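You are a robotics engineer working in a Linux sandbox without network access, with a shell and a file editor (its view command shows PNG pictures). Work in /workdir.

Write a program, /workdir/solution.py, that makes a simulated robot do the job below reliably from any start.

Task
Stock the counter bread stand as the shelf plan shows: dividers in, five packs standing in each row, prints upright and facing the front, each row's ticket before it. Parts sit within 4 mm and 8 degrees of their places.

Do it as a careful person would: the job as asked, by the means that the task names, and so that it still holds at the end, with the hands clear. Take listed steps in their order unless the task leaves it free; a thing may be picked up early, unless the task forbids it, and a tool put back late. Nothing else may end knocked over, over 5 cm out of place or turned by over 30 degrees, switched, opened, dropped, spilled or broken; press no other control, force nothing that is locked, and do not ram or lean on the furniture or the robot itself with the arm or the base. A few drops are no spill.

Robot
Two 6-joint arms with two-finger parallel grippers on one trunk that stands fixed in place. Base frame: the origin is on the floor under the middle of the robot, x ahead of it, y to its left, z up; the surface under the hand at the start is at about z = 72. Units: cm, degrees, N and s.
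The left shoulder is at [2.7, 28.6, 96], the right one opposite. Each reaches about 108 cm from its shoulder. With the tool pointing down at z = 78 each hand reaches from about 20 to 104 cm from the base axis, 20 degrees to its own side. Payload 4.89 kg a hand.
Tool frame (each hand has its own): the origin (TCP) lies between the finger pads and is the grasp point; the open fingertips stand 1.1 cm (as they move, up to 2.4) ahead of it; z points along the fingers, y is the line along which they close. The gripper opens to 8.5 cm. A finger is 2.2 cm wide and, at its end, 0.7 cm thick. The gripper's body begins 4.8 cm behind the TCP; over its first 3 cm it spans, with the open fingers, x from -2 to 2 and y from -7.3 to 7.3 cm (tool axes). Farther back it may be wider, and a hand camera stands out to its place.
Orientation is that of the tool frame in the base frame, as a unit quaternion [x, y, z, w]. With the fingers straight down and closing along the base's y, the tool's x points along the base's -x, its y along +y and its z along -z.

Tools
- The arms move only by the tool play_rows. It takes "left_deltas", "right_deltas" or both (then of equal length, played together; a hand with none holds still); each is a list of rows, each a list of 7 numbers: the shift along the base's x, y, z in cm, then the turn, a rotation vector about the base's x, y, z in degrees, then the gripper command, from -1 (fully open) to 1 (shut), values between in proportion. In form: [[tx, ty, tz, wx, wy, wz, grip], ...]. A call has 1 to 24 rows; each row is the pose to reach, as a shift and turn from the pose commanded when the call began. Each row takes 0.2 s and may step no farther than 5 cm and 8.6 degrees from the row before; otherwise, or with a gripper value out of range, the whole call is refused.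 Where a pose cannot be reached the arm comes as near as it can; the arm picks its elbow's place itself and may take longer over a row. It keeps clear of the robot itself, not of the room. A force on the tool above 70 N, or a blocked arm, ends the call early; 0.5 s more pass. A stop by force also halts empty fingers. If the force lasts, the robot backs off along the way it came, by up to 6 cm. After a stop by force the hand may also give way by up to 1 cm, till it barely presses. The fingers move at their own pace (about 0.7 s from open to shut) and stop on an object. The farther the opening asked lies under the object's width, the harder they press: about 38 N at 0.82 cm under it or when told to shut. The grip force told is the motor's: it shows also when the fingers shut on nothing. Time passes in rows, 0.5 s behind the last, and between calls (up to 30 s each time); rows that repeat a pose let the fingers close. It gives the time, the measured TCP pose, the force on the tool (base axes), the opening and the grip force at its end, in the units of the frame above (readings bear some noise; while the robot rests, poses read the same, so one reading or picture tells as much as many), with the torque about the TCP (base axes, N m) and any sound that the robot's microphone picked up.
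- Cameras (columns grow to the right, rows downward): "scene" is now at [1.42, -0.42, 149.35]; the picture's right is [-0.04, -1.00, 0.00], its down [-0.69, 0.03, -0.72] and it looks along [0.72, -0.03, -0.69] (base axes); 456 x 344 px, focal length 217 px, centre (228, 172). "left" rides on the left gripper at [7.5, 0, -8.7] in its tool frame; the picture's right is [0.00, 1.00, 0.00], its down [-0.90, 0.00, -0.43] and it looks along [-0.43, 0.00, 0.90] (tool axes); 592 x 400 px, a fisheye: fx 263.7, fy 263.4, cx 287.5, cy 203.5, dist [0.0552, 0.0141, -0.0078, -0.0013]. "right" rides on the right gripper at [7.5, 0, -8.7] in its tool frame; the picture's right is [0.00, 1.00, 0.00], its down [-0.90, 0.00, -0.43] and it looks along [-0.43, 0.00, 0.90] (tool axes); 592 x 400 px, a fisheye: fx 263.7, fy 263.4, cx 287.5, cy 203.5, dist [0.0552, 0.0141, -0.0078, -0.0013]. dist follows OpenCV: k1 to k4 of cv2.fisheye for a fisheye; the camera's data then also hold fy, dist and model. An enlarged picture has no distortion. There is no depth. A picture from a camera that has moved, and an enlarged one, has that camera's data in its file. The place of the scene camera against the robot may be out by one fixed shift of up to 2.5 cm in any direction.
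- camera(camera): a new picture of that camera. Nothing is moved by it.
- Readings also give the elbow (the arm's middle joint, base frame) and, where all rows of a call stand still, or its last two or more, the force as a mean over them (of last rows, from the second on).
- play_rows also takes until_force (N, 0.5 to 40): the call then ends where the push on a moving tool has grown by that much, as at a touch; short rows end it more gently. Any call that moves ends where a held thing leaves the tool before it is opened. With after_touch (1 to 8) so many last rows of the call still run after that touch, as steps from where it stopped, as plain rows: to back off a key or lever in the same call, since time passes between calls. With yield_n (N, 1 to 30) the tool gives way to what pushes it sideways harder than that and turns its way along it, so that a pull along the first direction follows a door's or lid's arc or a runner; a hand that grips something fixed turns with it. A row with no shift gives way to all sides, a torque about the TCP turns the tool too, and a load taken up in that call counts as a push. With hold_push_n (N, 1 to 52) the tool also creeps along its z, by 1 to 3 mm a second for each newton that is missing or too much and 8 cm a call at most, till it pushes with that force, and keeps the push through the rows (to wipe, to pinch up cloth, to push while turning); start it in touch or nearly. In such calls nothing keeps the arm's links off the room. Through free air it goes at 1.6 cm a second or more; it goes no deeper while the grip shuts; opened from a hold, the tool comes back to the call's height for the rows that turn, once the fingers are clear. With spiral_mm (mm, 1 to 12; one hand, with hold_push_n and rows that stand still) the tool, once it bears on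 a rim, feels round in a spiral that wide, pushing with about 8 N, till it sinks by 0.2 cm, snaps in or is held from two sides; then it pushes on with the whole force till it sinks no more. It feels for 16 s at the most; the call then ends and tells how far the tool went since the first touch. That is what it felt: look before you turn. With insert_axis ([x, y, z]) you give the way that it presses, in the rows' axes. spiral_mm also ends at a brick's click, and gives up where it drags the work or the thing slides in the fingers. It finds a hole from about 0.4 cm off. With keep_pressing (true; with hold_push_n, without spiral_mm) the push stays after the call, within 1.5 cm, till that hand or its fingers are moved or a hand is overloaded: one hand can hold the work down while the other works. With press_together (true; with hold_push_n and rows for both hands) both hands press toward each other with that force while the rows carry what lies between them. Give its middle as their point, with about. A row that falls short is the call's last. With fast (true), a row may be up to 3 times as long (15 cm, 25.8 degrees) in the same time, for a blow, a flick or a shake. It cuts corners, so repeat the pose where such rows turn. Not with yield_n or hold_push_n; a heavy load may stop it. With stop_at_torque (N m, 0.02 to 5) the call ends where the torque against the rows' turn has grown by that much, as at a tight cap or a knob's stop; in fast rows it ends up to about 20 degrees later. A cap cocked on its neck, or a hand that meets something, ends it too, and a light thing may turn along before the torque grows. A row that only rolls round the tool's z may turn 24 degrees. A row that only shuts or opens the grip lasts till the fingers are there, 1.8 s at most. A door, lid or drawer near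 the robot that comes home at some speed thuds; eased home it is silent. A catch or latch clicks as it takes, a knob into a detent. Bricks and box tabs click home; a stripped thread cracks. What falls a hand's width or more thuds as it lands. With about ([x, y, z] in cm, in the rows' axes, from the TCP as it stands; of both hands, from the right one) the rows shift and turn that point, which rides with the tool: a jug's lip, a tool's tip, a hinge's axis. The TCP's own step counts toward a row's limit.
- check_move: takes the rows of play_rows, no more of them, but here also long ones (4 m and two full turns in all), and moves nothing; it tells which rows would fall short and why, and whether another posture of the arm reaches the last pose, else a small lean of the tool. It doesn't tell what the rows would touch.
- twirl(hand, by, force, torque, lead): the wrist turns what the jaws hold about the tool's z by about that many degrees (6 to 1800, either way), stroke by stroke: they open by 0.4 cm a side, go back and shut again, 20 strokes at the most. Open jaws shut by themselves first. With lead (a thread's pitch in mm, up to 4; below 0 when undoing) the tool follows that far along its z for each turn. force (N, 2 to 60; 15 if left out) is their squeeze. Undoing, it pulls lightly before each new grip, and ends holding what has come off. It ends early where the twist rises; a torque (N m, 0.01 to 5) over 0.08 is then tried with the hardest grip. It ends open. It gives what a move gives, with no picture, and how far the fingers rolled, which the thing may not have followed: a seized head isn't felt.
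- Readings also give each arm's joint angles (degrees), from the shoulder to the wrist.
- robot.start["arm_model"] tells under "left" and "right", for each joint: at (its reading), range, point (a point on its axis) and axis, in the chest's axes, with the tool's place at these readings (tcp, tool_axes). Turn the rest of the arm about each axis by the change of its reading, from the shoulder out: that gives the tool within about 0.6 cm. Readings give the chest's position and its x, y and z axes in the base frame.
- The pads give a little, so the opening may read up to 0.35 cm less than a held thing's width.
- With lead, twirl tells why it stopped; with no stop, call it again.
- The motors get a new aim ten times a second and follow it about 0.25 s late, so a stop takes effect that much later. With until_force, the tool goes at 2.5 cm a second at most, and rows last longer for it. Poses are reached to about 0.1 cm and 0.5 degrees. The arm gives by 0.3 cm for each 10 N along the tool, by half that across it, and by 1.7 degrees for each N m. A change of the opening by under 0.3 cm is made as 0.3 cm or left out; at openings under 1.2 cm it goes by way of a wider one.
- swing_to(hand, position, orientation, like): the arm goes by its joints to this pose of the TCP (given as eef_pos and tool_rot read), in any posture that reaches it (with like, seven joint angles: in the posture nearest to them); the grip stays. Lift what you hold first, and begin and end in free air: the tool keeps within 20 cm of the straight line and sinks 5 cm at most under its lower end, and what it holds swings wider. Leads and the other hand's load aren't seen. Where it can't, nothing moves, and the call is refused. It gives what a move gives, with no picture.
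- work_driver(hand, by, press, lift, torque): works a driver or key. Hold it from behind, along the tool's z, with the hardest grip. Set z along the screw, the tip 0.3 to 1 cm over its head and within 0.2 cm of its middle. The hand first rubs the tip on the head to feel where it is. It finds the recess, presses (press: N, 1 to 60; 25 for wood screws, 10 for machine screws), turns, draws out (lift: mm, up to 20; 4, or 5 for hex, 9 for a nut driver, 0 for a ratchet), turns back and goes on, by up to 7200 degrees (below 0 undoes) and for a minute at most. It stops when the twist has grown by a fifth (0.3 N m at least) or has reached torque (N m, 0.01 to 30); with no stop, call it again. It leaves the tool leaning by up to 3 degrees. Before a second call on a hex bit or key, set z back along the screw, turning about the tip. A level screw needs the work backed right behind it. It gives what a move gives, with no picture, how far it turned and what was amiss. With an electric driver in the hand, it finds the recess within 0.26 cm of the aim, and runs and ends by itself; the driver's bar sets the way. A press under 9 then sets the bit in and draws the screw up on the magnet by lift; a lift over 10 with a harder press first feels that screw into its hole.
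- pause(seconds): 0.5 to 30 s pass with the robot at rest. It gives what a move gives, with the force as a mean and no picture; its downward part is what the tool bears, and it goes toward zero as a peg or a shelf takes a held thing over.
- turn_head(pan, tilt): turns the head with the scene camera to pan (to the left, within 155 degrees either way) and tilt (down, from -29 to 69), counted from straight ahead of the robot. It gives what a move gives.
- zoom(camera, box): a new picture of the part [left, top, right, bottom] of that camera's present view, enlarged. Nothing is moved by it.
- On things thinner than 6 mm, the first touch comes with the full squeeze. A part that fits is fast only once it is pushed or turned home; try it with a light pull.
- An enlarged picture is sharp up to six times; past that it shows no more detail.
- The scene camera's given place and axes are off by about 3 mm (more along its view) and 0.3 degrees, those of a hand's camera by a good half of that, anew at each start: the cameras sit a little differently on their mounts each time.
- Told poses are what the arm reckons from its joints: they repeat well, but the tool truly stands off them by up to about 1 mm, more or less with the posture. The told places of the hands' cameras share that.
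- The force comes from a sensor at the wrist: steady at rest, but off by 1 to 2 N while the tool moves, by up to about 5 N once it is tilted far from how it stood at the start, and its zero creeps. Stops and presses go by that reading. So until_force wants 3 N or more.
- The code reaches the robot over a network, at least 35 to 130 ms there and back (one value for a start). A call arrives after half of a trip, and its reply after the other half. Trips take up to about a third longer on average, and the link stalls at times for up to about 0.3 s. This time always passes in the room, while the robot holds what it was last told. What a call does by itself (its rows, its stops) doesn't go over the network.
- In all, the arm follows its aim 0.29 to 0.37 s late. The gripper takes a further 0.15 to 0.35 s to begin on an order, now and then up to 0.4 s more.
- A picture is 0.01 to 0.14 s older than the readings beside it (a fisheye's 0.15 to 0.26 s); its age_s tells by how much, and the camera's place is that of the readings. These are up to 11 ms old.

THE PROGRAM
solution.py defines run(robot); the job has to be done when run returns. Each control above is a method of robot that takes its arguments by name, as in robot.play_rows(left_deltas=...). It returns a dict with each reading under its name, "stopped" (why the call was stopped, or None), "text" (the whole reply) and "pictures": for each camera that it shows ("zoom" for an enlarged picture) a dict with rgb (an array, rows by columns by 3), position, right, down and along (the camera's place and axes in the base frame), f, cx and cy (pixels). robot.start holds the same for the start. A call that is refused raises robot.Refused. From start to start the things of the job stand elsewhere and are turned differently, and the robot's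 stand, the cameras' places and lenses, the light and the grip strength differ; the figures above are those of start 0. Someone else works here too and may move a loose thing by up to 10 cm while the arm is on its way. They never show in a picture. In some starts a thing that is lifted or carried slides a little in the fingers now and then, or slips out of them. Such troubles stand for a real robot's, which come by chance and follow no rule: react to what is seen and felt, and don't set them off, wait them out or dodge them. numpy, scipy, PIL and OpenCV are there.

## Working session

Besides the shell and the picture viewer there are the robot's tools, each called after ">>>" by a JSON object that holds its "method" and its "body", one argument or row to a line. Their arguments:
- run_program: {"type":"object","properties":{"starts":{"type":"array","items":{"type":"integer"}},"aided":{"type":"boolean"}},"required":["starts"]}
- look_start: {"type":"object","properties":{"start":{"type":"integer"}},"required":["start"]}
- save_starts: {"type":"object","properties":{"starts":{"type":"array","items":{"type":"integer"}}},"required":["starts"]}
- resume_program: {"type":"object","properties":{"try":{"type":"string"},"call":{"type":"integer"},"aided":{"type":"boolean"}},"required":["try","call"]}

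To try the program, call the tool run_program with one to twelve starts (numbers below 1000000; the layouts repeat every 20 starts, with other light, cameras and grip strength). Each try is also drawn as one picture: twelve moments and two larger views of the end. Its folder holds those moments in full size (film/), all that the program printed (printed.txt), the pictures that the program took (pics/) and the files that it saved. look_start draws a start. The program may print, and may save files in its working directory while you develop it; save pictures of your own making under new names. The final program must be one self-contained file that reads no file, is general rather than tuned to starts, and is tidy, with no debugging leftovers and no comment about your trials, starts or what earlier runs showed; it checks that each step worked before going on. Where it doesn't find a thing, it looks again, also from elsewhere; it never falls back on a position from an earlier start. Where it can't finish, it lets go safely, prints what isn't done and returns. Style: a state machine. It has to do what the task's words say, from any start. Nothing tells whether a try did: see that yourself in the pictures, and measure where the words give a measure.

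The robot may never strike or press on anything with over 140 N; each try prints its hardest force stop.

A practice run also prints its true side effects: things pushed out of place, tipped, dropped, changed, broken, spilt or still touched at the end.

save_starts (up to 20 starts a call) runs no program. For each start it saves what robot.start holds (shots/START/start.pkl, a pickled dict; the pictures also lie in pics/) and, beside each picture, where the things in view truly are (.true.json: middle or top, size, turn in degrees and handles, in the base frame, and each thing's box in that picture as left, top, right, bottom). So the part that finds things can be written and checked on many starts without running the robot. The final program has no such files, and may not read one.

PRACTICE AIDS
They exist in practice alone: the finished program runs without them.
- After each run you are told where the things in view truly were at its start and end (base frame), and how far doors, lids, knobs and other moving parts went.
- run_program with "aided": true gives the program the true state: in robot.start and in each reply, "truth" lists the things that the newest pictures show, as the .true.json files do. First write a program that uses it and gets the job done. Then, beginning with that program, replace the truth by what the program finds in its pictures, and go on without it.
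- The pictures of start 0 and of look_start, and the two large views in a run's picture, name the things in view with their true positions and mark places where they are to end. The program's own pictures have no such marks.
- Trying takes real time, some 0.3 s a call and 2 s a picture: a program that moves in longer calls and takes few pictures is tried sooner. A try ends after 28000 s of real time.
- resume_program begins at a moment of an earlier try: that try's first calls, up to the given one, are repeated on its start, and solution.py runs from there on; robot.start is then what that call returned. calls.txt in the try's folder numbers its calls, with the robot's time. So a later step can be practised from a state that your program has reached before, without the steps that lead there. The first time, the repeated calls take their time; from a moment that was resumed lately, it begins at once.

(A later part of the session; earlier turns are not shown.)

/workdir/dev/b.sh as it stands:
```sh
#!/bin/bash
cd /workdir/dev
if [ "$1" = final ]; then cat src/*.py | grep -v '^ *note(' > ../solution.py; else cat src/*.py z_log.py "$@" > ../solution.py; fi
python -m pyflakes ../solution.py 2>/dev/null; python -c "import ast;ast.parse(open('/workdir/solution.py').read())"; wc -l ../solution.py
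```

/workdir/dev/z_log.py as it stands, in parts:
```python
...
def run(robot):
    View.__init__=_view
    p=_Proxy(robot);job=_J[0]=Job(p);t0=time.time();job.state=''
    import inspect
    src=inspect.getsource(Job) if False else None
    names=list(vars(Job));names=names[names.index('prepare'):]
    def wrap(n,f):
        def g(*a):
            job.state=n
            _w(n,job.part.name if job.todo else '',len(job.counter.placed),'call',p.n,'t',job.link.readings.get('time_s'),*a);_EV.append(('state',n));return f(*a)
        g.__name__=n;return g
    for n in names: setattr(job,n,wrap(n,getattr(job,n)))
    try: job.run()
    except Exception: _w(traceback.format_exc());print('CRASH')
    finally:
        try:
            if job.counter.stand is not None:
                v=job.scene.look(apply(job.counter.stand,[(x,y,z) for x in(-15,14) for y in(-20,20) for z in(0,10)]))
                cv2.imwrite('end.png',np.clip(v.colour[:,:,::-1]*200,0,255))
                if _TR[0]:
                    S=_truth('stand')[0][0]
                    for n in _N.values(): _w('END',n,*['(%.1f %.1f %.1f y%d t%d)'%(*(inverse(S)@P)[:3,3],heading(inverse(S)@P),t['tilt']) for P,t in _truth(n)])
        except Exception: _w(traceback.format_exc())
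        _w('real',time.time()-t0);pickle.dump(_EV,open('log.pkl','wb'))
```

```bash
cd /workdir/dev && cat src/f_cameras.py src/g_job.py
```

```text
# ---------------------------------------------------------------- cameras

CLOSE, WIDE, WIDEST = [118, 33, 458, 373], [88, 0, 488, 400], [48, 0, 528, 400]


def white_point(pictures):
    """The colour of the counter top in the pictures."""
    top = np.array([(x, y, TABLE_Z) for x in range(52, 100) for y in range(-60, 60)], float)
    views = [View(picture, 1.0, np.eye(4)) for picture in pictures]
    pixels = np.concatenate([sample(view.colour, view.project(top)[None])[0, view.shows(top)] for view in views])
    low, high = np.percentile(pixels.min(1), [75, 92])
    return np.median(pixels[(pixels.min(1) >= low) & (pixels.min(1) <= high)], axis=0)


class HandCamera:
    """The camera on a hand. Its true seat is found from where it sees the open finger pads."""

    def __init__(self, hand):
        self.hand = hand
        self.white, self.correction = None, np.eye(4)

    def shoot(self, box):
        return self.hand.link.call("zoom", camera=self.hand.side, box=box)["pictures"]["zoom"]

    def calibrate(self):
        """Moves the open hand to its rest; the brightest of the pictures on the way leaves only the fingers dark."""
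        hand, pictures, seats = self.hand, [], []
        inward = -np.sign(hand.rest[1, 3])
        for forward, yaw in ((22, 25), (10, -20), (0, 0), (5, 45), (0, -45)):
            hand.travel(shift(x=forward) @ hand.rest @ turn(z=-inward * yaw), FULL_OPENING)
            pictures.append(self.shoot(CLOSE))
            seats.append(untwist(inverse(hand.pose) @ View(pictures[-1], 1.0, np.eye(4)).pose))
            if len(pictures) < 3:
                continue
            self.white = white_point(pictures)
            blend = dict(pictures[0], rgb=np.max([picture["rgb"] for picture in pictures], axis=0))
            view = View(blend, self.white, np.eye(4), FINGER_BACKS)
            view.pose = twist(np.mean(seats, axis=0))
            pads = fit([OPEN_PADS], [view], np.eye(4), [0.2] * 6, reaches=(18, 10, 5, 3))
            if pads.share > 0.6:
                self.correction = inverse(view.pose) @ inverse(pads.pose) @ view.pose
                return

    def look(self, box=None):
        screens = gripper_boxes(self.hand.pose, self.hand.opening) + self.hand.tall_things
        return View(self.shoot(box or WIDE), self.white, self.correction, screens)


class SceneCamera:
    """The head camera. Its views are put together from enlarged tiles."""

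    ZOOM = 4

    def __init__(self, link):
        self.link = link
        self.correction = np.eye(4)

    def look(self, points, screens=()):
        whole = self.link.call("camera", camera="scene")["pictures"]["scene"]
        plain = View(whole, 1.0, self.correction)
        tile = plain.size // self.ZOOM
        pixels = np.clip(plain.project(points), 0, plain.size)
        counts = np.maximum(np.ceil(np.ptp(pixels, axis=0) / tile), 1).astype(int)
        corner = np.clip((pixels.min(0) + pixels.max(0) - counts * tile) // 2, 0, plain.size - counts * tile)
        tiles = [[self.tile(corner + tile * (column, row), tile) for column in range(counts[0])]
                 for row in range(counts[1])]
        joined = dict(tiles[0][0], rgb=np.vstack([np.hstack([each["rgb"] for each in row]) for row in tiles]))
        return View(joined, white_point([whole]), self.correction, screens)

    def tile(self, corner, size):
        box = [int(edge) for edge in (*corner, *(corner + size))]
        return self.link.call("zoom", camera="scene", box=box)["pictures"]["zoom"]

    def calibrate(self, view, stand):
        """Shifts the camera, and this view of it, so that it sees the stand where a hand has measured it."""
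        seen = fit([STAND], [view], slide(STAND, view, stand, 5).pose, [1.5, 1.5, 1.5, 0, 0, 0.3])
        if seen.share > 0.7:
            change = inverse(view.pose) @ stand @ inverse(seen.pose) @ view.pose
            self.correction, view.pose = self.correction @ change, view.pose @ change


# ---------------------------------------------------------------- what is known of the counter

# seat: the part's pose in the stand's axes.
Task = collections.namedtuple("Task", "part seat")
Leg = collections.namedtuple("Leg", "cost hand grip seat")

COUNTER = np.array([(x, y, TABLE_Z + z) for x, z in ((48, 0), (118, 28)) for y in (-72, 66)])


class GiveUp(Exception):
    pass


class Counter:
    """The stand with the parts that are in it, and the shelf plan behind it."""

    def __init__(self):
        self.stand = self.plan = self.order = None
        self.placed = []

    def find_stand(self, view):
        guesses = headed_all_ways(view.spots("slate", TABLE_Z + 3, 25), shift(z=-3), 15)
        fits = search([STAND], view, guesses, 15, [3, 3, 1.5, 0, 0, 8])
        if fits and fits[0].share > 0.7:
            self.stand = shift(z=TABLE_Z - fits[0].pose[2, 3]) @ fits[0].pose
        return self.stand is not None

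    def read_plan(self, view):
        """Finds the card, and reads the rows' colours off it from left to right."""
        label = shift(z=-4.3) @ PLAN_LEAN @ shift(y=-PLAN_COLUMNS[1])
        guesses = [shift(*spot) @ turn(z=angle) @ label
                   for spot in view.spots("yellow", TABLE_Z + 4.4, 8) for angle in range(-45, 46, 15)]
        for card in distinct(search(PLAN, view, guesses, 6, [3, 3, 0.3, 0, 0, 10]), 0.65, 0)[:1]:
            stripes = [apply(card, [(0, y + 1.1, z) for z in range(9, 24)]) for y in PLAN_COLUMNS]
            order = [max(COLOURS, key=lambda colour: view.painted(colour, stripe)) for stripe in stripes]
            if len(set(order)) == 3:
                self.plan, self.order = card, order
        return self.plan is not None

    def plan_boxes(self):
        return [] if self.plan is None else [(self.plan, *PLAN_BOX)]

    def part_boxes(self, margin=0.0, but=None):
        return [task.part.box(self.stand @ task.seat, margin) for task in self.placed if task is not but]

    def stand_boxes(self):
        return [(self.stand, *box) for box in STAND_BOXES]

    def obstacles(self):
        low_things = (np.eye(4), (0, -200, 0), (200, 200, TABLE_Z + 3.5))
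        return [low_things, *self.plan_boxes(), *self.stand_boxes(), *self.part_boxes()]

    def fit_stand(self, view, guess, spread, screens=()):
        """Fits the stand's outline together with the slots, or the dividers in them."""
        dividers = [task for task in self.placed if isinstance(task.part, Divider)]
        shapes = [STAND, *(Shape("white edge", [apply(seat, part.shapes[0].faces[0])]) for part, seat in dividers)]
        hidden = [*screens, *((guess, *box) for box in HOLDER_BOXES)]
        for part, seat in self.placed:
            hidden.append(part.box(guess @ seat @ shift(z=-0.4 * isinstance(part, Divider)), 0.3))
        return fit(shapes + [SLOTS] * (len(dividers) < 2), [view], guess, spread, hidden)

    def tasks(self):
        """The job in the plan's order. The middle row comes last, so that packs can change hands in it."""
        divider, packs = Divider(), [Pack(colour) for colour in self.order]
        return ([Task(divider, shift(1.8, y, 4.9)) for y in SLOT_Y]
                + [Task(packs[row], shift(8.7 - 3.7 * place, ROW_Y[row], 5.7) @ turn(y=15))
                   for row in (0, 2, 1) for place in range(5)]
                + [Task(Ticket(colour), shift(-12.25, y, 3.0)) for colour, y in zip(self.order, ROW_Y)])

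    def stops(self, part):
        """Free seats where a part can be left for another hand or grip."""
        def count(y):
            return sum(isinstance(task.part, type(part)) and abs(task.seat[1, 3] - y) < 3 for task in self.placed)

        if isinstance(part, Pack):
            return [shift(-6.5, y, 5.7) for y in ROW_Y if count(y) < 4]
        if isinstance(part, Ticket):
            return [shift(-12.25, y, 3.0) @ turn(z=yaw) for y in ROW_Y if not count(y) for yaw in (0, 180)]
        return []


def first_leg(counter, hands, task, source):
    """The first leg of the easiest way to bring a part to its seat, or None."""
    part, obstacles = task.part, counter.obstacles()

    def holds(pose):
        costs = {}
        for hand, (index, grip) in itertools.product(hands, enumerate(part.grips)):
            tool = pose @ grip.pose
            if (all(hand.arm.reaches(shift(z=lift) @ tool) for lift in (0, TRAVEL_Z - tool[2, 3]))
                    and not any_inside(apply(tool, gripper_corners(grip.width + part.let_go)), obstacles)):
                strain = 0.5 * max(0.0, 2.5 - hand.arm.solve(tool)[1])
                costs[hand, index] = grip.cost / 2 + strain + abs(tool[1, 3] - hand.arm.base[1]) / 100
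        return costs

    def easiest(start, seat, end):
        legs = [Leg(start[key] + end[key], key[0], part.grips[key[1]], seat) for key in start if key in end]
        return min(legs, key=lambda leg: leg.cost, default=Leg(np.inf, None, None, seat))

    seats = [task.seat, task.seat @ turn(z=180)] if isinstance(part, Divider) else [task.seat]
    start, ends = holds(part.as_gripped(source)), [holds(counter.stand @ part.as_set_down(seat)) for seat in seats]
    ways = [easiest(start, seat, end) for seat, end in zip(seats, ends)]
    for stop in counter.stops(part):
        if min(way.cost for way in ways) > 4 and apart(counter.stand @ stop, source)[0] > 3:
            between = holds(counter.stand @ stop)
            leg = easiest(start, stop, between)
            ways.append(leg._replace(cost=leg.cost + 3 + easiest(between, task.seat, ends[0]).cost))
    return min((way for way in ways if way.hand), key=lambda way: way.cost, default=None)


# ---------------------------------------------------------------- the state machine

class Job:
    """Each state is a method that does one step, checks it and returns the next state."""

    TRIES = 8

    def __init__(self, robot):
        self.link = Link(robot)
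        self.hands = [Hand(self.link, side) for side in ("left", "right")]
        self.cameras = {hand: HandCamera(hand) for hand in self.hands}
        self.scene = SceneCamera(self.link)
        self.counter = Counter()
        self.hand = self.hands[0]
        self.todo, self.leg, self.held, self.overview = None, None, None, None
        self.loose = {}
        self.visits = collections.Counter()

    def run(self):
        state = self.prepare
        while state:
            self.visits[state] += 1
            try:
                if self.visits[state] > 3 * self.TRIES:
                    raise GiveUp(f"the step '{state.__name__}' does not succeed")
                state = state()
            except (GiveUp, self.link.robot.Refused) as reason:
                state = self.give_up(reason)

    # -- helpers

    @property
    def task(self):
        return self.todo[0]

    @property
    def part(self):
        return self.task.part

    def use(self, hand):
        """Only one hand works over the counter at a time."""
        if hand is not self.hand:
            self.hand.park()
            self.hand = hand
        return hand

    def look(self, box=None):
        return self.cameras[self.hand].look(box)

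    def look_at(self, spot, distance, yaw=0.0):
        """A view of a spot from the hand on its side, or None if no hand gets there."""
        for hand in sorted(self.hands, key=lambda hand: abs(hand.arm.base[1] - spot[1]) - 20 * (hand is self.hand)):
            pose = hand.viewpoint(spot, distance, yaw)
            if pose is not None and not self.use(hand).travel(pose, FULL_OPENING):
                return self.look()
        return None

    def look_over_counter(self):
        self.hand.park()
        self.overview = self.scene.look(COUNTER, self.counter.plan_boxes())
        return self.overview

    def loose_parts(self, view, expected=None):
        """The poses of the parts of the present kind that the view shows, apart from those in their seats."""
        view.screens += self.counter.part_boxes(0.2)
        return [pose for pose in self.part.sightings(view, expected)
                if not any_inside(pose[:3, 3], self.counter.part_boxes(0.3) + self.counter.plan_boxes())]

    def holding(self):
        grip = self.leg.grip
        return max(grip.ask + 0.04, 0.15) < self.hand.opening < grip.width + 0.5 and self.hand.squeeze > 1

    def measure_stand(self, view, screens=()):
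        """Brings the stand's pose up to date; False if the view doesn't show it near its last place."""
        found = self.counter.fit_stand(view, self.counter.stand, [0.3, 0.3, 0.1, 0, 0, 0.6], screens)
        note("stand", found.share, found.pose)
        if found.share > 0.55:
            self.counter.stand = shift(z=TABLE_Z - found.pose[2, 3]) @ found.pose
        return found.share > 0.55

    # -- states

    def prepare(self):
        for hand in self.hands:
            self.cameras[hand].calibrate()
            hand.park()
        return self.survey

    def survey(self):
        counter, overview = self.counter, self.look_over_counter()
        if not counter.find_stand(overview):
            raise GiveUp("the stand is not to be seen")
        view = self.look_at(counter.stand[:3, 3], 36)
        found = fit([STAND, SLOTS], [view], slide(STAND, view, counter.stand, 14).pose, [2, 2, 0.1, 0, 0, 3],
                    reaches=(24, 12, 6, 3))
        counter.stand = found.pose
        if not self.measure_stand(view):
            return self.survey
        self.scene.calibrate(overview, counter.stand)
        if not counter.read_plan(overview):
            raise GiveUp("the shelf plan is not to be seen")
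        overview.screens = counter.plan_boxes()
        for hand in self.hands:
            hand.tall_things = counter.plan_boxes()
        self.todo = counter.tasks()
        return self.choose

    def choose(self):
        self.visits.clear()
        if not self.todo:
            return self.finish
        return self.approach if self.loose.get(self.part) else self.find

    def find(self):
        """Has a hand look wherever the scene camera gives a clue to the part."""
        if self.visits[self.find] > 1:
            self.look_over_counter()
        self.overview.screens = self.counter.plan_boxes() + self.counter.part_boxes(0.5)
        tried = []
        for clue in self.part.clues(self.overview):
            if all(np.linalg.norm(clue - other) > 8 for other in tried):
                tried.append(clue)
                view = self.look_at(clue, 25)
                self.loose[self.part] = self.loose_parts(view) if view else []
                if self.loose[self.part]:
                    return self.approach
        if self.visits[self.find] > 2:
            raise GiveUp(f"a {self.part.name} is not to be found")
        return self.find

    def approach(self):
        """Hovers over the part and looks again, till it is right under the fingers."""
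        source = self.loose[self.part][0]
        self.leg = first_leg(self.counter, self.hands, self.task, source)
        if not self.leg:
            raise GiveUp(f"no hand can bring the {self.part.name} to its place")
        note("leg", self.leg.hand.side, untwist(self.leg.grip.pose @ inverse(FINGERS_DOWN))[3:], self.leg.seat[:3, 3])
        hover = shift(z=8) @ self.part.as_gripped(source) @ self.leg.grip.pose
        if self.use(self.leg.hand).travel(hover, self.leg.grip.ajar):
            return self.approach
        view = self.look()
        if any_inside(source[:3, 3], [(self.counter.stand, (-14, -19, 0), (13, 19, 12))]):
            found = fit(self.part.shapes, [view], source, self.part.play_in_seat)
            seen = [found.pose] + self.loose[self.part][1:] if found.share > 0.4 else []
        else:
            seen = self.loose_parts(view, source)
        self.loose[self.part] = seen
        if not seen:
            return self.find
        note("part", self.part.name, 1, seen[0])
        return self.grasp if near(levelled(seen[0]), levelled(source), 1.5, 6) else self.approach

    def grasp(self):
        hand, grip = self.hand, self.leg.grip
        tool = self.part.as_gripped(self.loose[self.part][0]) @ grip.pose
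        hand.go(shift(z=4.5) @ tool, 1.5)
        if not hand.go(tool, 0.5, until_force=6):
            hand.grip(grip.ask)
            if self.holding():
                self.held = inverse(grip.pose)
                self.loose[self.part].pop(0)
                self.visits[self.insert] = 0
                return self.carry
            hand.grip(grip.ajar)
        hand.go(shift(z=8) @ tool, 2)
        return self.approach

    def carry(self):
        over = shift(z=self.part.entry + 1.5) @ self.part.as_set_down(self.leg.seat) @ inverse(self.held)
        if isinstance(self.part, Divider):
            over = shift(y=-self.leg.seat[1, 3], z=4) @ over
        self.hand.go(shift(z=3) @ self.hand.pose, 1)
        stopped = self.holding() and self.hand.travel(self.counter.stand @ over)
        if not self.holding():
            return self.lost
        return self.carry if stopped else self.align

    def align(self):
        """Measures the stand, and the part in the fingers, in one picture."""
        view, tool = self.look(WIDEST if isinstance(self.part, Divider) else WIDE), self.hand.pose
        if not self.measure_stand(view, [self.part.box(tool @ self.held, 0.4)]):
            raise GiveUp("the stand is gone")
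        found = fit(self.part.shapes, [view], tool @ self.held, self.part.play_in_hand, reaches=(24, 12, 6, 4))
        note("part", self.part.name, found.share, found.pose)
        if found.share > 0.3:
            self.held = inverse(tool) @ found.pose
        return self.insert

    def insert(self):
        hand, part, attempt = self.hand, self.part, self.visits[self.insert] - 1
        probe = shift(*part.probes[attempt % len(part.probes)])
        tool = self.counter.stand @ probe @ part.as_set_down(self.leg.seat) @ inverse(self.held)
        high = max(hand.pose[2, 3] - tool[2, 3], part.entry)
        hand.follow([(shift(z=high) @ tool, 2), (shift(z=part.entry) @ tool, 1.5)])
        if self.holding():
            hand.follow([(shift(z=0.5) @ tool, 0.4), (shift(z=-0.2) @ tool, 0.15)], until_force=part.push)
        if not self.holding():
            return self.lost
        note("in", (hand.pose - tool)[:3, 3], hand.force)
        if hand.pose[2, 3] - tool[2, 3] < 0.6:
            return self.release
        if attempt >= self.TRIES:
            raise GiveUp(f"the {part.name} does not go in")
        hand.go(shift(z=part.entry + 1.5) @ tool, 1)
        return self.align

    def release(self):
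        hand, part = self.hand, self.part
        forward = shift(*(-0.2 * isinstance(part, Pack) * self.counter.stand[:3, 0]))
        hand.play([forward @ hand.pose] * 4, self.leg.grip.width + part.let_go)
        self.held = None
        hand.follow([(shift(z=3) @ hand.pose, 0.7), (shift(z=9) @ hand.pose, 2)])
        return self.verify

    def verify(self):
        part, seat = self.part, self.counter.stand @ self.leg.seat
        leaned = self.visits[self.lean]
        guess = seat if leaned else self.counter.stand @ part.as_set_down(self.leg.seat)
        found = fit(part.shapes, [self.look()], guess, part.play_in_seat, self.counter.stand_boxes())
        note("part", part.name, found.share, found.pose)
        if found.share < 0.3:
            raise GiveUp("not there")
        if apart(self.leg.seat, self.task.seat)[0] > 0.1:
            self.loose[part].insert(0, found.pose)
            return self.approach
        if isinstance(part, Pack) and not leaned:
            self.standing = found.pose
            return self.lean
        self.counter.placed.append(self.todo.pop(0))
        return self.choose

    def lean(self):
        """Tips the pack back against the one behind it with the outside of the shut fingers."""
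        hand, grip = self.hand, self.leg.grip
        foot = self.counter.stand @ self.part.as_set_down(self.task.seat)

        def at(x, z):
            return foot @ shift(x, 0, z) @ grip.pose

        hand.follow([(at(-3.2, 6), 1), (at(-3.2, 3.5), 1)], 0.0)
        hand.follow([(at(-3.2, 1.5), 0.5), (at(-1.1, 1.5), 0.25)], until_force=4)
        hand.follow([(at(-1.8, 2), 0.5), (at(0, 9), 2)])
        hand.grip(grip.ajar)
        return self.verify

    def lost(self):
        """The part has left the fingers: it is looked for afresh."""
        self.held = None
        self.hand.grip(FULL_OPENING)
        self.loose[self.part] = []
        self.visits[self.find] = 1
        return self.find

    def finish(self):
        self.hand.park()
        print("The stand is stocked.")

    def give_up(self, reason):
        self.hand.park()
        print(f"Stopped: {reason}. Not done:", ", ".join(task.part.name for task in self.todo or []))


def run(robot):
    Job(robot).run()
```

```bash
cd /workdir/dev && sed -i "s/names=list(vars(Job));names=names\[names.index('prepare'):\]/names=[n for n in vars(Job) if not n.startswith('_')];names=names[names.index('prepare'):]/" z_log.py && ./b.sh
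```

```text
1229 ../solution.py
```

>>> {"method": "run_program", "body": {
  "starts": [7,12],
  "aided": true
}}

```text
start 7: the program ran to its end; ended at 136 s after 71 calls; force stops 0; side effects: row divider is still touched; picture: runs/011_start7/film.png
truly, at the start (base frame, cm): counter bread stand middle [70.8, -8.8, 76.0], turned -93.0 degrees; row divider middle [68.4, -53.5, 75.3], turned -70.0 degrees; row divider middle [69.6, -56.9, 75.3], turned -70.0 degrees; fresh soft roll pack middle [59.9, -40.7, 75.7], turned -88.0 degrees; fresh soft roll pack middle [65.1, -40.4, 75.7], turned -87.0 degrees; fresh soft roll pack middle [70.3, -40.1, 75.7], turned -87.0 degrees; fresh soft roll pack middle [75.5, -39.9, 75.7], turned -88.0 degrees; fresh soft roll pack middle [80.6, -39.6, 75.7], turned -88.0 degrees; soft roll ticket middle [88.4, -49.8, 75.0], turned -86.0 degrees; fresh milk roll pack middle [64.6, 37.5, 75.7], turned -98.0 degrees; fresh milk roll pack middle [69.7, 36.8, 75.7], turned -98.0 degrees; fresh milk roll pack middle [74.9, 36.1, 75.7], turned -98.0 degrees; fresh milk roll pack middle [80.0, 35.4, 75.7], turned -98.0 degrees; fresh milk roll pack middle [85.1, 34.8, 75.7], turned -99.0 degrees; milk roll ticket middle [87.3, -34.6, 75.0], turned -86.0 degrees; fresh bean roll pack middle [62.9, 25.1, 75.7], turned -98.0 degrees
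truly, at the end (base frame, cm): counter bread stand middle [70.8, -8.8, 76.0], turned -93.0 degrees; row divider middle [38.0, -52.1, 102.0], turned -90.0 degrees; row divider middle [69.6, -56.9, 75.3], turned -70.0 degrees; fresh soft roll pack middle [59.9, -40.7, 75.7], turned -88.0 degrees; fresh soft roll pack middle [65.1, -40.4, 75.7], turned -87.0 degrees; fresh soft roll pack middle [70.3, -40.1, 75.7], turned -87.0 degrees; fresh soft roll pack middle [75.5, -39.9, 75.7], turned -88.0 degrees; fresh soft roll pack middle [80.6, -39.6, 75.7], turned -88.0 degrees; soft roll ticket middle [88.4, -49.8, 75.0], turned -86.0 degrees; fresh milk roll pack middle [64.6, 37.5, 75.7], turned -98.0 degrees; fresh milk roll pack middle [69.7, 36.8, 75.7], turned -98.0 degrees; fresh milk roll pack middle [74.9, 36.1, 75.7], turned -98.0 degrees; fresh milk roll pack middle [80.0, 35.4, 75.7], turned -98.0 degrees; fresh milk roll pack middle [85.1, 34.8, 75.7], turned -99.0 degrees; milk roll ticket middle [87.3, -34.6, 75.0], turned -86.0 degrees; fresh bean roll pack middle [62.9, 25.1, 75.7], turned -98.0 degrees
Stopped: the divider does not go in. Not done: divider, divider, green pack, green pack, green pack, green pack, green pack, pink pack, pink pack, pink pack, pink pack, pink pack, blue pack, blue pack, blue pack, blue pack, blue pack, green ticket, blue ticket, pink ticket
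[ WARN:0@181.580] global loadsave.cpp:1063 imwrite_ Unsupported depth image for selected encoder is fallbacked to CV_8U.

start 12: the program ran to its end; ended at 126 s after 70 calls; force stops 0; side effects: row divider is still touched; picture: runs/011_start12/film.png
truly, at the start (base frame, cm): counter bread stand middle [76.5, 1.0, 76.0], turned -90.0 degrees; row divider middle [71.3, -41.3, 75.3], turned -108.0 degrees; row divider middle [70.2, -44.8, 75.3], turned -108.0 degrees; fresh soft roll pack middle [58.0, -26.3, 75.7], turned -96.0 degrees; fresh soft roll pack middle [63.2, -26.9, 75.7], turned -96.0 degrees; fresh soft roll pack middle [68.4, -27.4, 75.7], turned -96.0 degrees; fresh soft roll pack middle [73.5, -27.9, 75.7], turned -96.0 degrees; fresh soft roll pack middle [78.6, -28.4, 75.7], turned -97.0 degrees; soft roll ticket middle [86.6, -42.1, 75.0], turned -96.0 degrees; fresh milk roll pack middle [65.0, 42.2, 75.7], turned -72.0 degrees; fresh milk roll pack middle [69.9, 43.8, 75.7], turned -72.0 degrees; fresh milk roll pack middle [74.9, 45.4, 75.7], turned -72.0 degrees; fresh milk roll pack middle [79.8, 47.1, 75.7], turned -72.0 degrees; fresh milk roll pack middle [84.6, 48.7, 75.7], turned -72.0 degrees; milk roll ticket middle [88.2, -27.0, 75.0], turned -96.0 degrees; fresh bean roll pack middle [68.9, 30.3, 75.7], turned -72.0 degrees
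truly, at the end (base frame, cm): counter bread stand middle [76.5, 1.0, 76.0], turned -90.0 degrees; row divider middle [37.9, -52.0, 101.8], turned -90.0 degrees; row divider middle [70.2, -44.8, 75.3], turned -108.0 degrees; fresh soft roll pack middle [58.0, -26.3, 75.7], turned -96.0 degrees; fresh soft roll pack middle [63.2, -26.9, 75.7], turned -96.0 degrees; fresh soft roll pack middle [68.4, -27.4, 75.7], turned -96.0 degrees; fresh soft roll pack middle [73.5, -27.9, 75.7], turned -96.0 degrees; fresh soft roll pack middle [78.6, -28.4, 75.7], turned -97.0 degrees; soft roll ticket middle [86.6, -42.1, 75.0], turned -96.0 degrees; fresh milk roll pack middle [65.0, 42.2, 75.7], turned -72.0 degrees; fresh milk roll pack middle [69.9, 43.8, 75.7], turned -72.0 degrees; fresh milk roll pack middle [74.9, 45.4, 75.7], turned -72.0 degrees; fresh milk roll pack middle [79.8, 47.1, 75.7], turned -72.0 degrees; fresh milk roll pack middle [84.6, 48.7, 75.7], turned -72.0 degrees; milk roll ticket middle [88.2, -27.0, 75.0], turned -96.0 degrees; fresh bean roll pack middle [68.9, 30.3, 75.7], turned -72.0 degrees
Stopped: the divider does not go in. Not done: divider, divider, green pack, green pack, green pack, green pack, green pack, pink pack, pink pack, pink pack, pink pack, pink pack, blue pack, blue pack, blue pack, blue pack, blue pack, green ticket, blue ticket, pink ticket
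[ WARN:0@162.654] global loadsave.cpp:1063 imwrite_ Unsupported depth image for selected encoder is fallbacked to CV_8U.
```

```bash
cd /workdir/runs && cat 011_start7/res.txt | head -70; head -40 011_start12/res.txt; cat ../dev/h.py; cat ../dev/e5.py | head -80
```

```text
prepare  0 call 0 t 0.0
   view 0
   view 1
survey  0 call 12 t 17.0
   view 2
   view 3
   stand 0.92 [ 0.08 -0.04  0.11 -0.28]
choose divider 0 call 23 t 30.6
find divider 0 call 23 t 30.6
   view 4
approach divider 0 call 26 t 39.8
   leg right [0. 0. 0.] [1.8 6.3 4.9]
   view 5
   part divider 1.0 at [  0.09 -44.66   3.3 ] roll,lean [-0.  0.] yaw 23.3 err [ 0.03  0.06 -0.  ] dyaw -0.0 truetilt 0
grasp divider 0 call 28 t 42.6
carry divider 0 call 31 t 49.2
align divider 0 call 33 t 55.4
   view 6
   stand 0.9 [-0.02 -0.05  0.04 -0.37]
   part divider 0.9 at [ 1.96  0.1  16.77] roll,lean [0.1 0.2] yaw -0.1 err [ 0.13  0.05 -0.03] dyaw -0.4 truetilt 0
insert divider 0 call 34 t 55.4
   STOP call 36 stopped in row 17 (right hand): the force on the tool change ([72.96, -2.62, 80.06], [2.3, 0.4, 0.6])
   in [0.17 0.05 0.93] [2.3 0.4 0.6]
align divider 0 call 37 t 65.2
   view 7
   stand 0.93 [-0.02 -0.02  0.06 -0.39]
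   part divider 0.85 at [ 1.47  6.21 12.79] roll,lean [0.4 0.4] yaw 0.1 err [ 0.01 -0.01 -0.01] dyaw -0.3 truetilt 4
insert divider 0 call 38 t 65.2
   STOP call 40 stopped in row 17 (right hand): the force on the tool change ([72.94, -2.66, 80.01], [-0.2, -0.4, 1.3])
   in [ 0.05 -0.    0.89] [-0.2 -0.4  1.3]
align divider 0 call 41 t 74.0
   view 8
   stand 0.93 [-0.02 -0.06  0.06 -0.37]
   part divider 0.85 at [ 1.7   6.32 12.73] roll,lean [-0.1  0.1] yaw 0.1 err [ 0.05  0.06 -0.07] dyaw -0.2 truetilt 4
insert divider 0 call 42 t 74.0
   STOP call 44 stopped in row 17 (right hand): the force on the tool change ([72.93, -2.54, 79.94], [-0.2, -1.2, 0.5])
   in [-0.   -0.02  0.83] [-0.2 -1.2  0.5]
align divider 0 call 45 t 82.9
   view 9
   stand 0.92 [-0.02 -0.02  0.06 -0.4 ]
   part divider 0.88 at [ 1.77  6.44 12.75] roll,lean [-0.1  0.1] yaw 0.1 err [ 0.03  0.01 -0.05] dyaw -0.3 truetilt 4
insert divider 0 call 46 t 82.9
   STOP call 48 stopped in row 17 (right hand): the force on the tool change ([72.92, -2.75, 80.14], [-0.7, 0.3, 0.2])
   in [-0.    0.05  1.03] [-0.7  0.3  0.2]
align divider 0 call 49 t 91.5
   view 10
   stand 0.94 [-0.01 -0.02  0.08 -0.39]
   part divider 0.86 at [ 1.8   6.11 12.79] roll,lean [-0.2 -0.2] yaw -0.4 err [-0.06  0.06 -0.11] dyaw 0.2 truetilt 6
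insert divider 0 call 50 t 91.5
   STOP call 52 stopped in row 18 (right hand): the force on the tool change ([72.74, -2.64, 79.99], [1.4, -0.4, 0.4])
   in [0.05 0.01 0.89] [ 1.4 -0.4  0.4]
align divider 0 call 53 t 100.4
   view 11
   stand 0.92 [ 0.   -0.05  0.07 -0.39]
   part divider 0.84 at [ 1.42  6.3  12.86] roll,lean [-0.3  0.3] yaw -0.0 err [-0.01  0.06 -0.04] dyaw -0.4 truetilt 6
insert divider 0 call 54 t 100.4
   STOP call 56 stopped in row 7 (right hand): the force on the tool changed ([73.14, -2.62, 83.5], [-3.0, 0.3, -0.9])
   in [-0.12  0.06  4.42] [-3.   0.3 -0.9]
align divider 0 call 57 t 106.7
   view 12
   stand 0.92 [-0.01 -0.03  0.06 -0.39]
   part divider 0.87 at [ 2.21  6.22 12.88] roll,lean [-0.2  0.1] yaw 0.0 err [-0.04  0.05 -0.02] dyaw -0.4 truetilt 5
insert divider 0 call 58 t 106.7
   STOP call 60 stopped in row 17 (right hand): the force on the tool change ([72.94, -2.64, 79.92], [-1.2, -0.4, 1.7])
   in [-0.01  0.03  0.84] [-1.2 -0.4  1.7]
align divider 0 call 61 t 115.5
   view 13
   stand 0.91 [-0.01 -0.04  0.07 -0.39]
   part divider 0.87 at [ 1.81  6.3  12.79] roll,lean [-0.3  0.3] yaw 0.1 err [-0.04  0.04 -0.11] dyaw -0.3 truetilt 4
insert divider 0 call 62 t 115.5
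prepare  0 call 0 t 0.0
   view 0
   view 1
survey  0 call 12 t 15.5
   view 2
   view 3
   stand 0.92 [-0.01 -0.01 -0.05  0.01]
choose divider 0 call 21 t 25.2
find divider 0 call 21 t 25.2
   view 4
approach divider 0 call 24 t 33.8
   leg right [0. 0. 0.] [1.8 6.3 4.9]
   view 5
   part divider 1.0 at [ -5.19 -42.4    3.3 ] roll,lean [-0. -0.] yaw -17.7 err [ 0.03 -0.1  -0.  ] dyaw 0.3 truetilt 0
grasp divider 0 call 26 t 36.3
carry divider 0 call 29 t 42.5
align divider 0 call 31 t 48.2
   view 6
   stand 0.92 [-0.06 -0.12 -0.03 -0.16]
   part divider 0.86 at [ 1.97  0.17 16.73] roll,lean [-0.2  0.1] yaw -0.1 err [ 0.22 -0.06 -0.07] dyaw -0.3 truetilt 0
insert divider 0 call 32 t 48.2
   STOP call 34 stopped in row 16 (right hand): the force on the tool change ([78.17, 7.2, 80.46], [0.0, 1.4, -0.4])
   in [0.04 0.04 1.33] [ 0.   1.4 -0.4]
align divider 0 call 35 t 57.2
   view 7
   stand 0.94 [-0.04 -0.1  -0.   -0.17]
   part divider 0.88 at [ 1.69  6.17 12.87] roll,lean [-0.2 -0.1] yaw -0.3 err [ 0.07 -0.04 -0.03] dyaw -0.5 truetilt 2
insert divider 0 call 36 t 57.2
   STOP call 38 stopped in row 17 (right hand): the force on the tool change ([78.3, 7.21, 80.08], [2.9, 0.7, 0.2])
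   in [0.09 0.02 0.95] [2.9 0.7 0.2]
align divider 0 call 39 t 65.3
   view 8
   stand 0.95 [-0.03 -0.1  -0.01 -0.2 ]
   part divider 0.86 at [ 1.64  6.31 12.77] roll,lean [-0.2  0.1] yaw 0.1 err [ 0.13  0.01 -0.03] dyaw -0.1 truetilt 3
insert divider 0 call 40 t 65.3
   STOP call 42 stopped in row 17 (right hand): the force on the tool change ([78.35, 7.26, 79.98], [1.1, 0.6, 1.4])
   in [ 0.11 -0.06  0.85] [1.1 0.6 1.4]
align divider 0 call 43 t 73.7
   view 9
   stand 0.94 [-0.03 -0.1   0.01 -0.19]
# dev harness
import pickle,glob,time,sys,os
for _f in sorted(glob.glob('/workdir/dev/src/*.py')): exec(compile(open(_f).read(),_f,'exec'))
note=lambda *a:None
np.set_printoptions(suppress=True,linewidth=220,precision=2)
ST=(1,3,4,8,10,11)
def wp(picture):
    pixels = cv2.GaussianBlur(picture["rgb"], (0, 0), 2).reshape(-1, 3)
    low, high = np.percentile(pixels.min(1), [75, 95])
    return np.median(pixels[(pixels.min(1) >= low) & (pixels.min(1) <= high)], axis=0)
def load(s): return pickle.load(open(f'/workdir/runs/009_start{s}/log.pkl','rb'))
def truth(p,name):
    o=[]
    for t in p['truth']:
        if name in t['name']:
            P=shift(*t['centre'])@turn(z=t['yaw']+90)
            if 'stand' in t['name']: P[2,3]=72
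            if 'pack' in t['name']: P=P@turn(y=90-t['tilt'])
            o.append(P)
    return o
def overlay(view,items,scale=1,screens=(),reach=3):
    im=np.clip(view.colour*200,0,255).astype(np.uint8)[:,:,::-1].copy()
    im=cv2.resize(im,None,fx=scale,fy=scale,interpolation=cv2.INTER_CUBIC)
    Q=lambda q:tuple(np.round(16*((q+.5)*scale-.5)).astype(int).tolist())
    for shape,pose in items:
        a,b=shape.contour(apply(inverse(pose),view.eye))
        for u,v in zip(view.project(apply(pose,a)),view.project(apply(pose,b))): cv2.line(im,Q(u),Q(v),(0,0,255),1,cv2.LINE_AA,4)
        for e in Outline(shape,pose,view,reach,screens).edges: cv2.circle(im,Q(e),14,(0,255,255),-1,cv2.LINE_AA,4)
    return im
def mont(ims,cols,out='/tmp/m.png'):
    h=max(i.shape[0] for i in ims);w=max(i.shape[1] for i in ims);rows=(len(ims)+cols-1)//cols
    M=np.zeros((rows*h,cols*w,3),np.uint8)
    for k,i in enumerate(ims):
        if i.ndim==2: i=np.dstack([np.clip(i*255,0,255).astype(np.uint8)]*3)
        M[k//cols*h:k//cols*h+i.shape[0],k%cols*w:k%cols*w+i.shape[1]]=i
    cv2.imwrite(out,M)
def err(P,T): return untwist(inverse(levelled(T))@P@inverse(T)@levelled(T))
def old(run):
    L=pickle.load(open(f'/workdir/runs/{run}/log.pkl','rb'))
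    for p in L:
        if 'tcp' in p:
            T=shift(*p['tcp']);T[:3,:3]=Rotation.from_quat(p['q']).as_matrix();p['tool']=T
    return L
def resid(v,items,k=10,screens=(),reach=5):
    im=overlay(v,[])
    for sh,P in items:
        o=Outline(sh,P,v,reach,screens)
        for e,n,r in zip(o.edges,o.normals,o.misses(P)): cv2.line(im,tuple(e.round().astype(int).tolist()),tuple((e-k*r*n).round().astype(int).tolist()),(0,0,255) if r<0 else (0,255,0))
    return im
PADSCR=[(turn(z=a),(-3,4.85,-2.3),(3,9,0.85)) for a in (0,180)]
def padcal(L,idx,side):
    w=wp(L[idx[1]]);comp=dict(L[idx[0]]);comp['rgb']=np.max([L[i]['rgb'] for i in idx],0)
    v=View(comp,w,np.eye(4));m=twist(np.mean([untwist(inverse(L[i]['hands'][side][0])@View(L[i],w,np.eye(4)).pose) for i in idx],0));v.pose=m
    v.screens=[(turn(z=a),(-3,4.85,-5),(3,9,0.85)) for a in (0,180)]+[(np.eye(4),(-1.3,-9,-2.7),(0,9,-2.3))]
    f=fit([OPEN_PADS],[v],np.eye(4),[.2,.2,.2,.2,.2,.2],reaches=(16,8,5,3))
    return w,inverse(m)@inverse(f.pose)@m
def calviews(s):
    L=load(s);C={'left':padcal(L,(6,7,8),'left'),'right':padcal(L,(12,13,14),'right'),'scene':(wp(L[4]),np.eye(4))}
    for p in L: p['view']=View(p,*C[p['cam']],gripper_boxes(*p['hands'][p['cam']]) if p['cam']!='scene' else ())
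    return L
def modelfit(build,x0,sig,obs,rounds=4,reaches=(8,5,3)):
    """obs: (view, guess, spread, screens)"""
    x=np.array(x0,float);n=len(x)
    for rd in range(rounds):
        sh=build(x);D=[build(x+0.01*e) for e in np.eye(n)]
        A=np.diag(1/np.array(sig)**2);b=(x-x0)/np.array(sig)**2;out=[];rms=[]
        for v,G,sp,scr in obs:
            f=fit(sh,[v],G,sp,scr,reaches);out.append(f);J=[];R=[];piv=levelled(G);rest=inverse(piv)@G;off=untwist(inverse(piv)@f.pose@inverse(rest))
            for k,s in enumerate(sh):
                o=Outline(s,f.pose,v,4,scr)
                if not len(o.points): continue
                d=s.ends-s.starts;t=np.clip(((o.points[:,None]-s.starts)*d).sum(2)/((d*d).sum(1)+1e-12),0,1)
                e=np.linalg.norm(s.starts+t[...,None]*d-o.points[:,None],axis=2).argmin(1);t=t[np.arange(len(e)),e][:,None]
                r=o.misses(f.pose);cols=[(o.misses(piv@twist(off+0.01*a)@rest)-r)/.01 for a in np.eye(6)]
                for dd in D:
                    o.points=dd[k].starts[e]*(1-t)+dd[k].ends[e]*t;cols.append((o.misses(f.pose)-r)/.01)
                J.append(np.column_stack(cols));R.append(r)
            if not J: continue
            J=np.vstack(J);R=np.concatenate(R);W=J.T/(1+R**2)/4;H=W@J;g=W@R;sp=np.maximum(sp,1e-3)
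            H[:6,:6]+=np.diag(sp**-2.);g[:6]+=off/sp**2;K=H[6:,:6]@np.linalg.inv(H[:6,:6])
            A+=H[6:,6:]-K@H[:6,6:];b+=g[6:]-K@g[:6];rms.append(np.median(abs(R)))
        x-=np.linalg.solve(A,b);print(rd,x,'med',np.mean(rms).round(2),'share',np.mean([f.share for f in out]).round(2))
    print('sd',np.sqrt(np.diag(np.linalg.inv(A))))
    return x,out
def scenecal(L):
    T=truth(L[6],'stand')[0];S=fit([STAND,SLOTS],[L[i]['view'] for i in (6,7,8,12,13,14)],T,[.5,.5,0,0,0,1]).pose
    V=[L[i]['view'] for i in range(1,6)]
    f=fit([STAND],V,slide(STAND,V[0],S,4).pose,[1.5,1.5,1.5,0,0,.3],reaches=(16,10,5,3))
    for i in range(6): L[i]['view'].pose=S@inverse(f.pose)@L[i]['view'].pose
    return S,f
def mosaic(L):
    ref=L[4]['view'];v=View(L[4],np.ones(3),np.eye(4));v.pose=ref.pose;v.centre=ref.centre+[450,220];v.size=np.array([1400,620])
    g=np.stack(np.meshgrid(np.arange(1400),np.arange(620)),-1);v.colour=np.zeros((620,1400,3),np.float32)
    for i in (0,1,2,5,3,4):
        u=L[i]['view'];q=(g-v.centre)/v.focal*u.focal+u.centre;ok=np.all((q>1)&(q<u.size-2),-1);v.colour[ok]=sample(u.colour,q)[ok]
    return v
def run(robot):
    log=[];L=H(robot,'left',log);R=H(robot,'right',log);Z=np.array([0,0,1.])
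    L.move([45,45,105])
    def stand(h):
        s=tr(h.last,'stand',0);return np.array(s['centre'][:2]+[72.]),s['yaw']+90
    try:
        c,th=stand(R);S=Rz(th)
        for dep in (0.4,1.5,2.5,3.5):
            R.move(c+S@[0,-15,6.6+2.4-dep],S@DOWN,w=0.0) if dep>1 else (R.move(c+S@[0,-15,20],S@DOWN,w=0),R.move(c+S@[0,-15,6.6+2.4-dep]))
            R.move(c+S@[0,-18.6,6.6+2.4-dep],step=0.15,until_force=3)
            P_('finger depth',dep,(S.T@(R.p-c)).round(2),R.get('wrist_force'),stand(R),R.last['stopped'] is not None)
        R.move(c+S@[0,-15,20])
        for k in (0,1):
            t=tr(R.last,'divider',k);d=np.array(t['centre']);P=packR(t['yaw'],0)
            R.move(d+Z*14,toolR(P,-1),w=2.0,hold=1);R.pic('div_hover',WIDE)
            R.move(d+Z*2.2,step=2);R.move(w=0,hold=1);P_('div grip',R.get('opening'),R.get('grasp_force'),R.get('wrist_force'))
            R.move(d+Z*15,step=2)
            c,th=stand(R);S=Rz(th);g=c+S@[1.8,(6.3,-6.3)[k],2.3+2.5+2.2]
            R.move(g+Z*12,toolR(packR(th-90,0),-1));R.move(g+Z*6.5,hold=1);R.pic('div_over',WIDE);R.pic('div_over2',[88,0,488,400])
            R.move(g-Z*0.4,step=0.3,until_force=8);P_('div in',(R.p-g).round(2),R.get('wrist_force'),rel(R.last,'divider'),stand(R))
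            R.move(w=2,hold=1);R.move(g+Z*12);P_('div rel',rel(R.last,'divider'),stand(R));R.pic('div_done',WIDE)
        for h,name,Y,sg,tilt,fl in ((R,'soft roll pack',12.6,1,0,-5),(L,'milk roll pack',0,-1,20,-5)):
            if h is L: R.move([45,-45,105])
            for k in range(5):
                t=tr(h.last,name,k);d=np.array(t['centre']);P=packR(t['yaw']+90,0);n=P[:,0];T=toolR(P,sg,tilt);G=P.T@T
                off=np.array([0,0,0.4+1.1*np.sin(np.radians(tilt))*0.6])-G[:,2]*2.25
                g=d-0.6*n+P@off
                h.move(g+Z*13,T,w=5.5);h.move(g+Z*6,hold=1);h.pic('pk_hover',WIDE)
                h.move(g,step=1.5);f0=h.get('wrist_force');h.move(w=3.25,hold=1);P_('grip',f0,h.get('opening'),h.get('grasp_force'),h.get('wrist_force'),[(t['centre'],t['tilt']) for t in tr(h.last,name)[k:k+2]])
                h.pic('pk_grip',NEAR)
                h.move(g+Z*13,step=2);t=tr(h.last,name,k);P_('  lifted',(P.T@(np.array(t['centre'])-h.p)+off).round(2),90-t['tilt'],t['foot_top_z'],h.get('opening'),h.get('grasp_force'))
                c,th=stand(h);S=Rz(th);lean=fl if k<4 else -1
                P=packR(th,lean);b=c+S@[8.7-0.83-3.68*k,Y,2.3];g=b+P@([0,0,3.3]+off)
                h.move(g+Z*11,P@G);h.move(g+Z*7.5,hold=1);h.pic('pk_over',WIDE)
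                h.move(g-Z*0.15,step=0.5,until_force=3);P_('  down',(h.p-g).round(2),h.get('wrist_force'),rel(h.last,name)[-2:])
                h.move(h.p-S[:,0]*0.2,w=4.0,hold=3);P_('  open',h.get('opening'),rel(h.last,name)[-2:])
                p=h.p.copy()
                h.move(p+Z*1.4+S[:,0]*0.6,step=0.4);h.move(p+Z*2.0+S[:,0]*2.2,step=0.4);P_('  nudged',h.get('wrist_force'),rel(h.last,name)[-2:])
                h.move(h.p+Z*8);P_('  left',rel(h.last,name));h.pic('pk_done',WIDE)
        L.move([45,45,105])
        for name,Y,edge in (('soft roll ticket',12.6,0),('milk roll ticket',0,1)):
            t=tr(R.last,name,0);d=np.array(t['centre']);P=packR(t['yaw']+90,0)
            G=Ry(-35)@DOWN if edge else toolR(np.eye(3),1)
            off=np.array([0,0,1.0])-G[:,2]*0.6 if edge else np.array([0,0,2.7])
            g=d+P@off
            R.move(g+Z*14,P@G,w=6.6 if edge else 2);R.move(g+Z*6,hold=1);R.pic('tk_hover',WIDE)
            R.move(g,step=1.5);R.move(w=5.2 if edge else 0,hold=1);P_('tk',R.get('opening'),R.get('grasp_force'),R.get('wrist_force'),tr(R.last,name,0)['centre'],d);R.pic('tk_grip',NEAR)
            R.move(g+Z*13,step=2);t=tr(R.last,name,0);P_('  lifted',(P.T@(np.array(t['centre'])-R.p)+off).round(2),t['yaw'],t['tilt'])
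            c,th=stand(R);S=Rz(th);g=c+S@([-12.25,Y,0.65+2.2]+off)
            R.move(g+Z*13,S@G);R.move(g+Z*2.5,hold=1);R.pic('tk_over',WIDE)
            R.move(g-Z*0.3,step=0.3,until_force=5);P_('  in',(R.p-g).round(2),R.get('wrist_force'),rel(R.last,'ticket'))
            R.move(w=6.6 if edge else 1.6,hold=1);R.move(g+Z*13);P_('  rel',rel(R.last,'ticket'),stand(R));R.pic('tk_done',WIDE)
        R.move([45,-45,105]);R.pic('end',[175,135,280,215],'scene')
    finally:
        pickle.dump(log,open('log.pkl','wb'))
```

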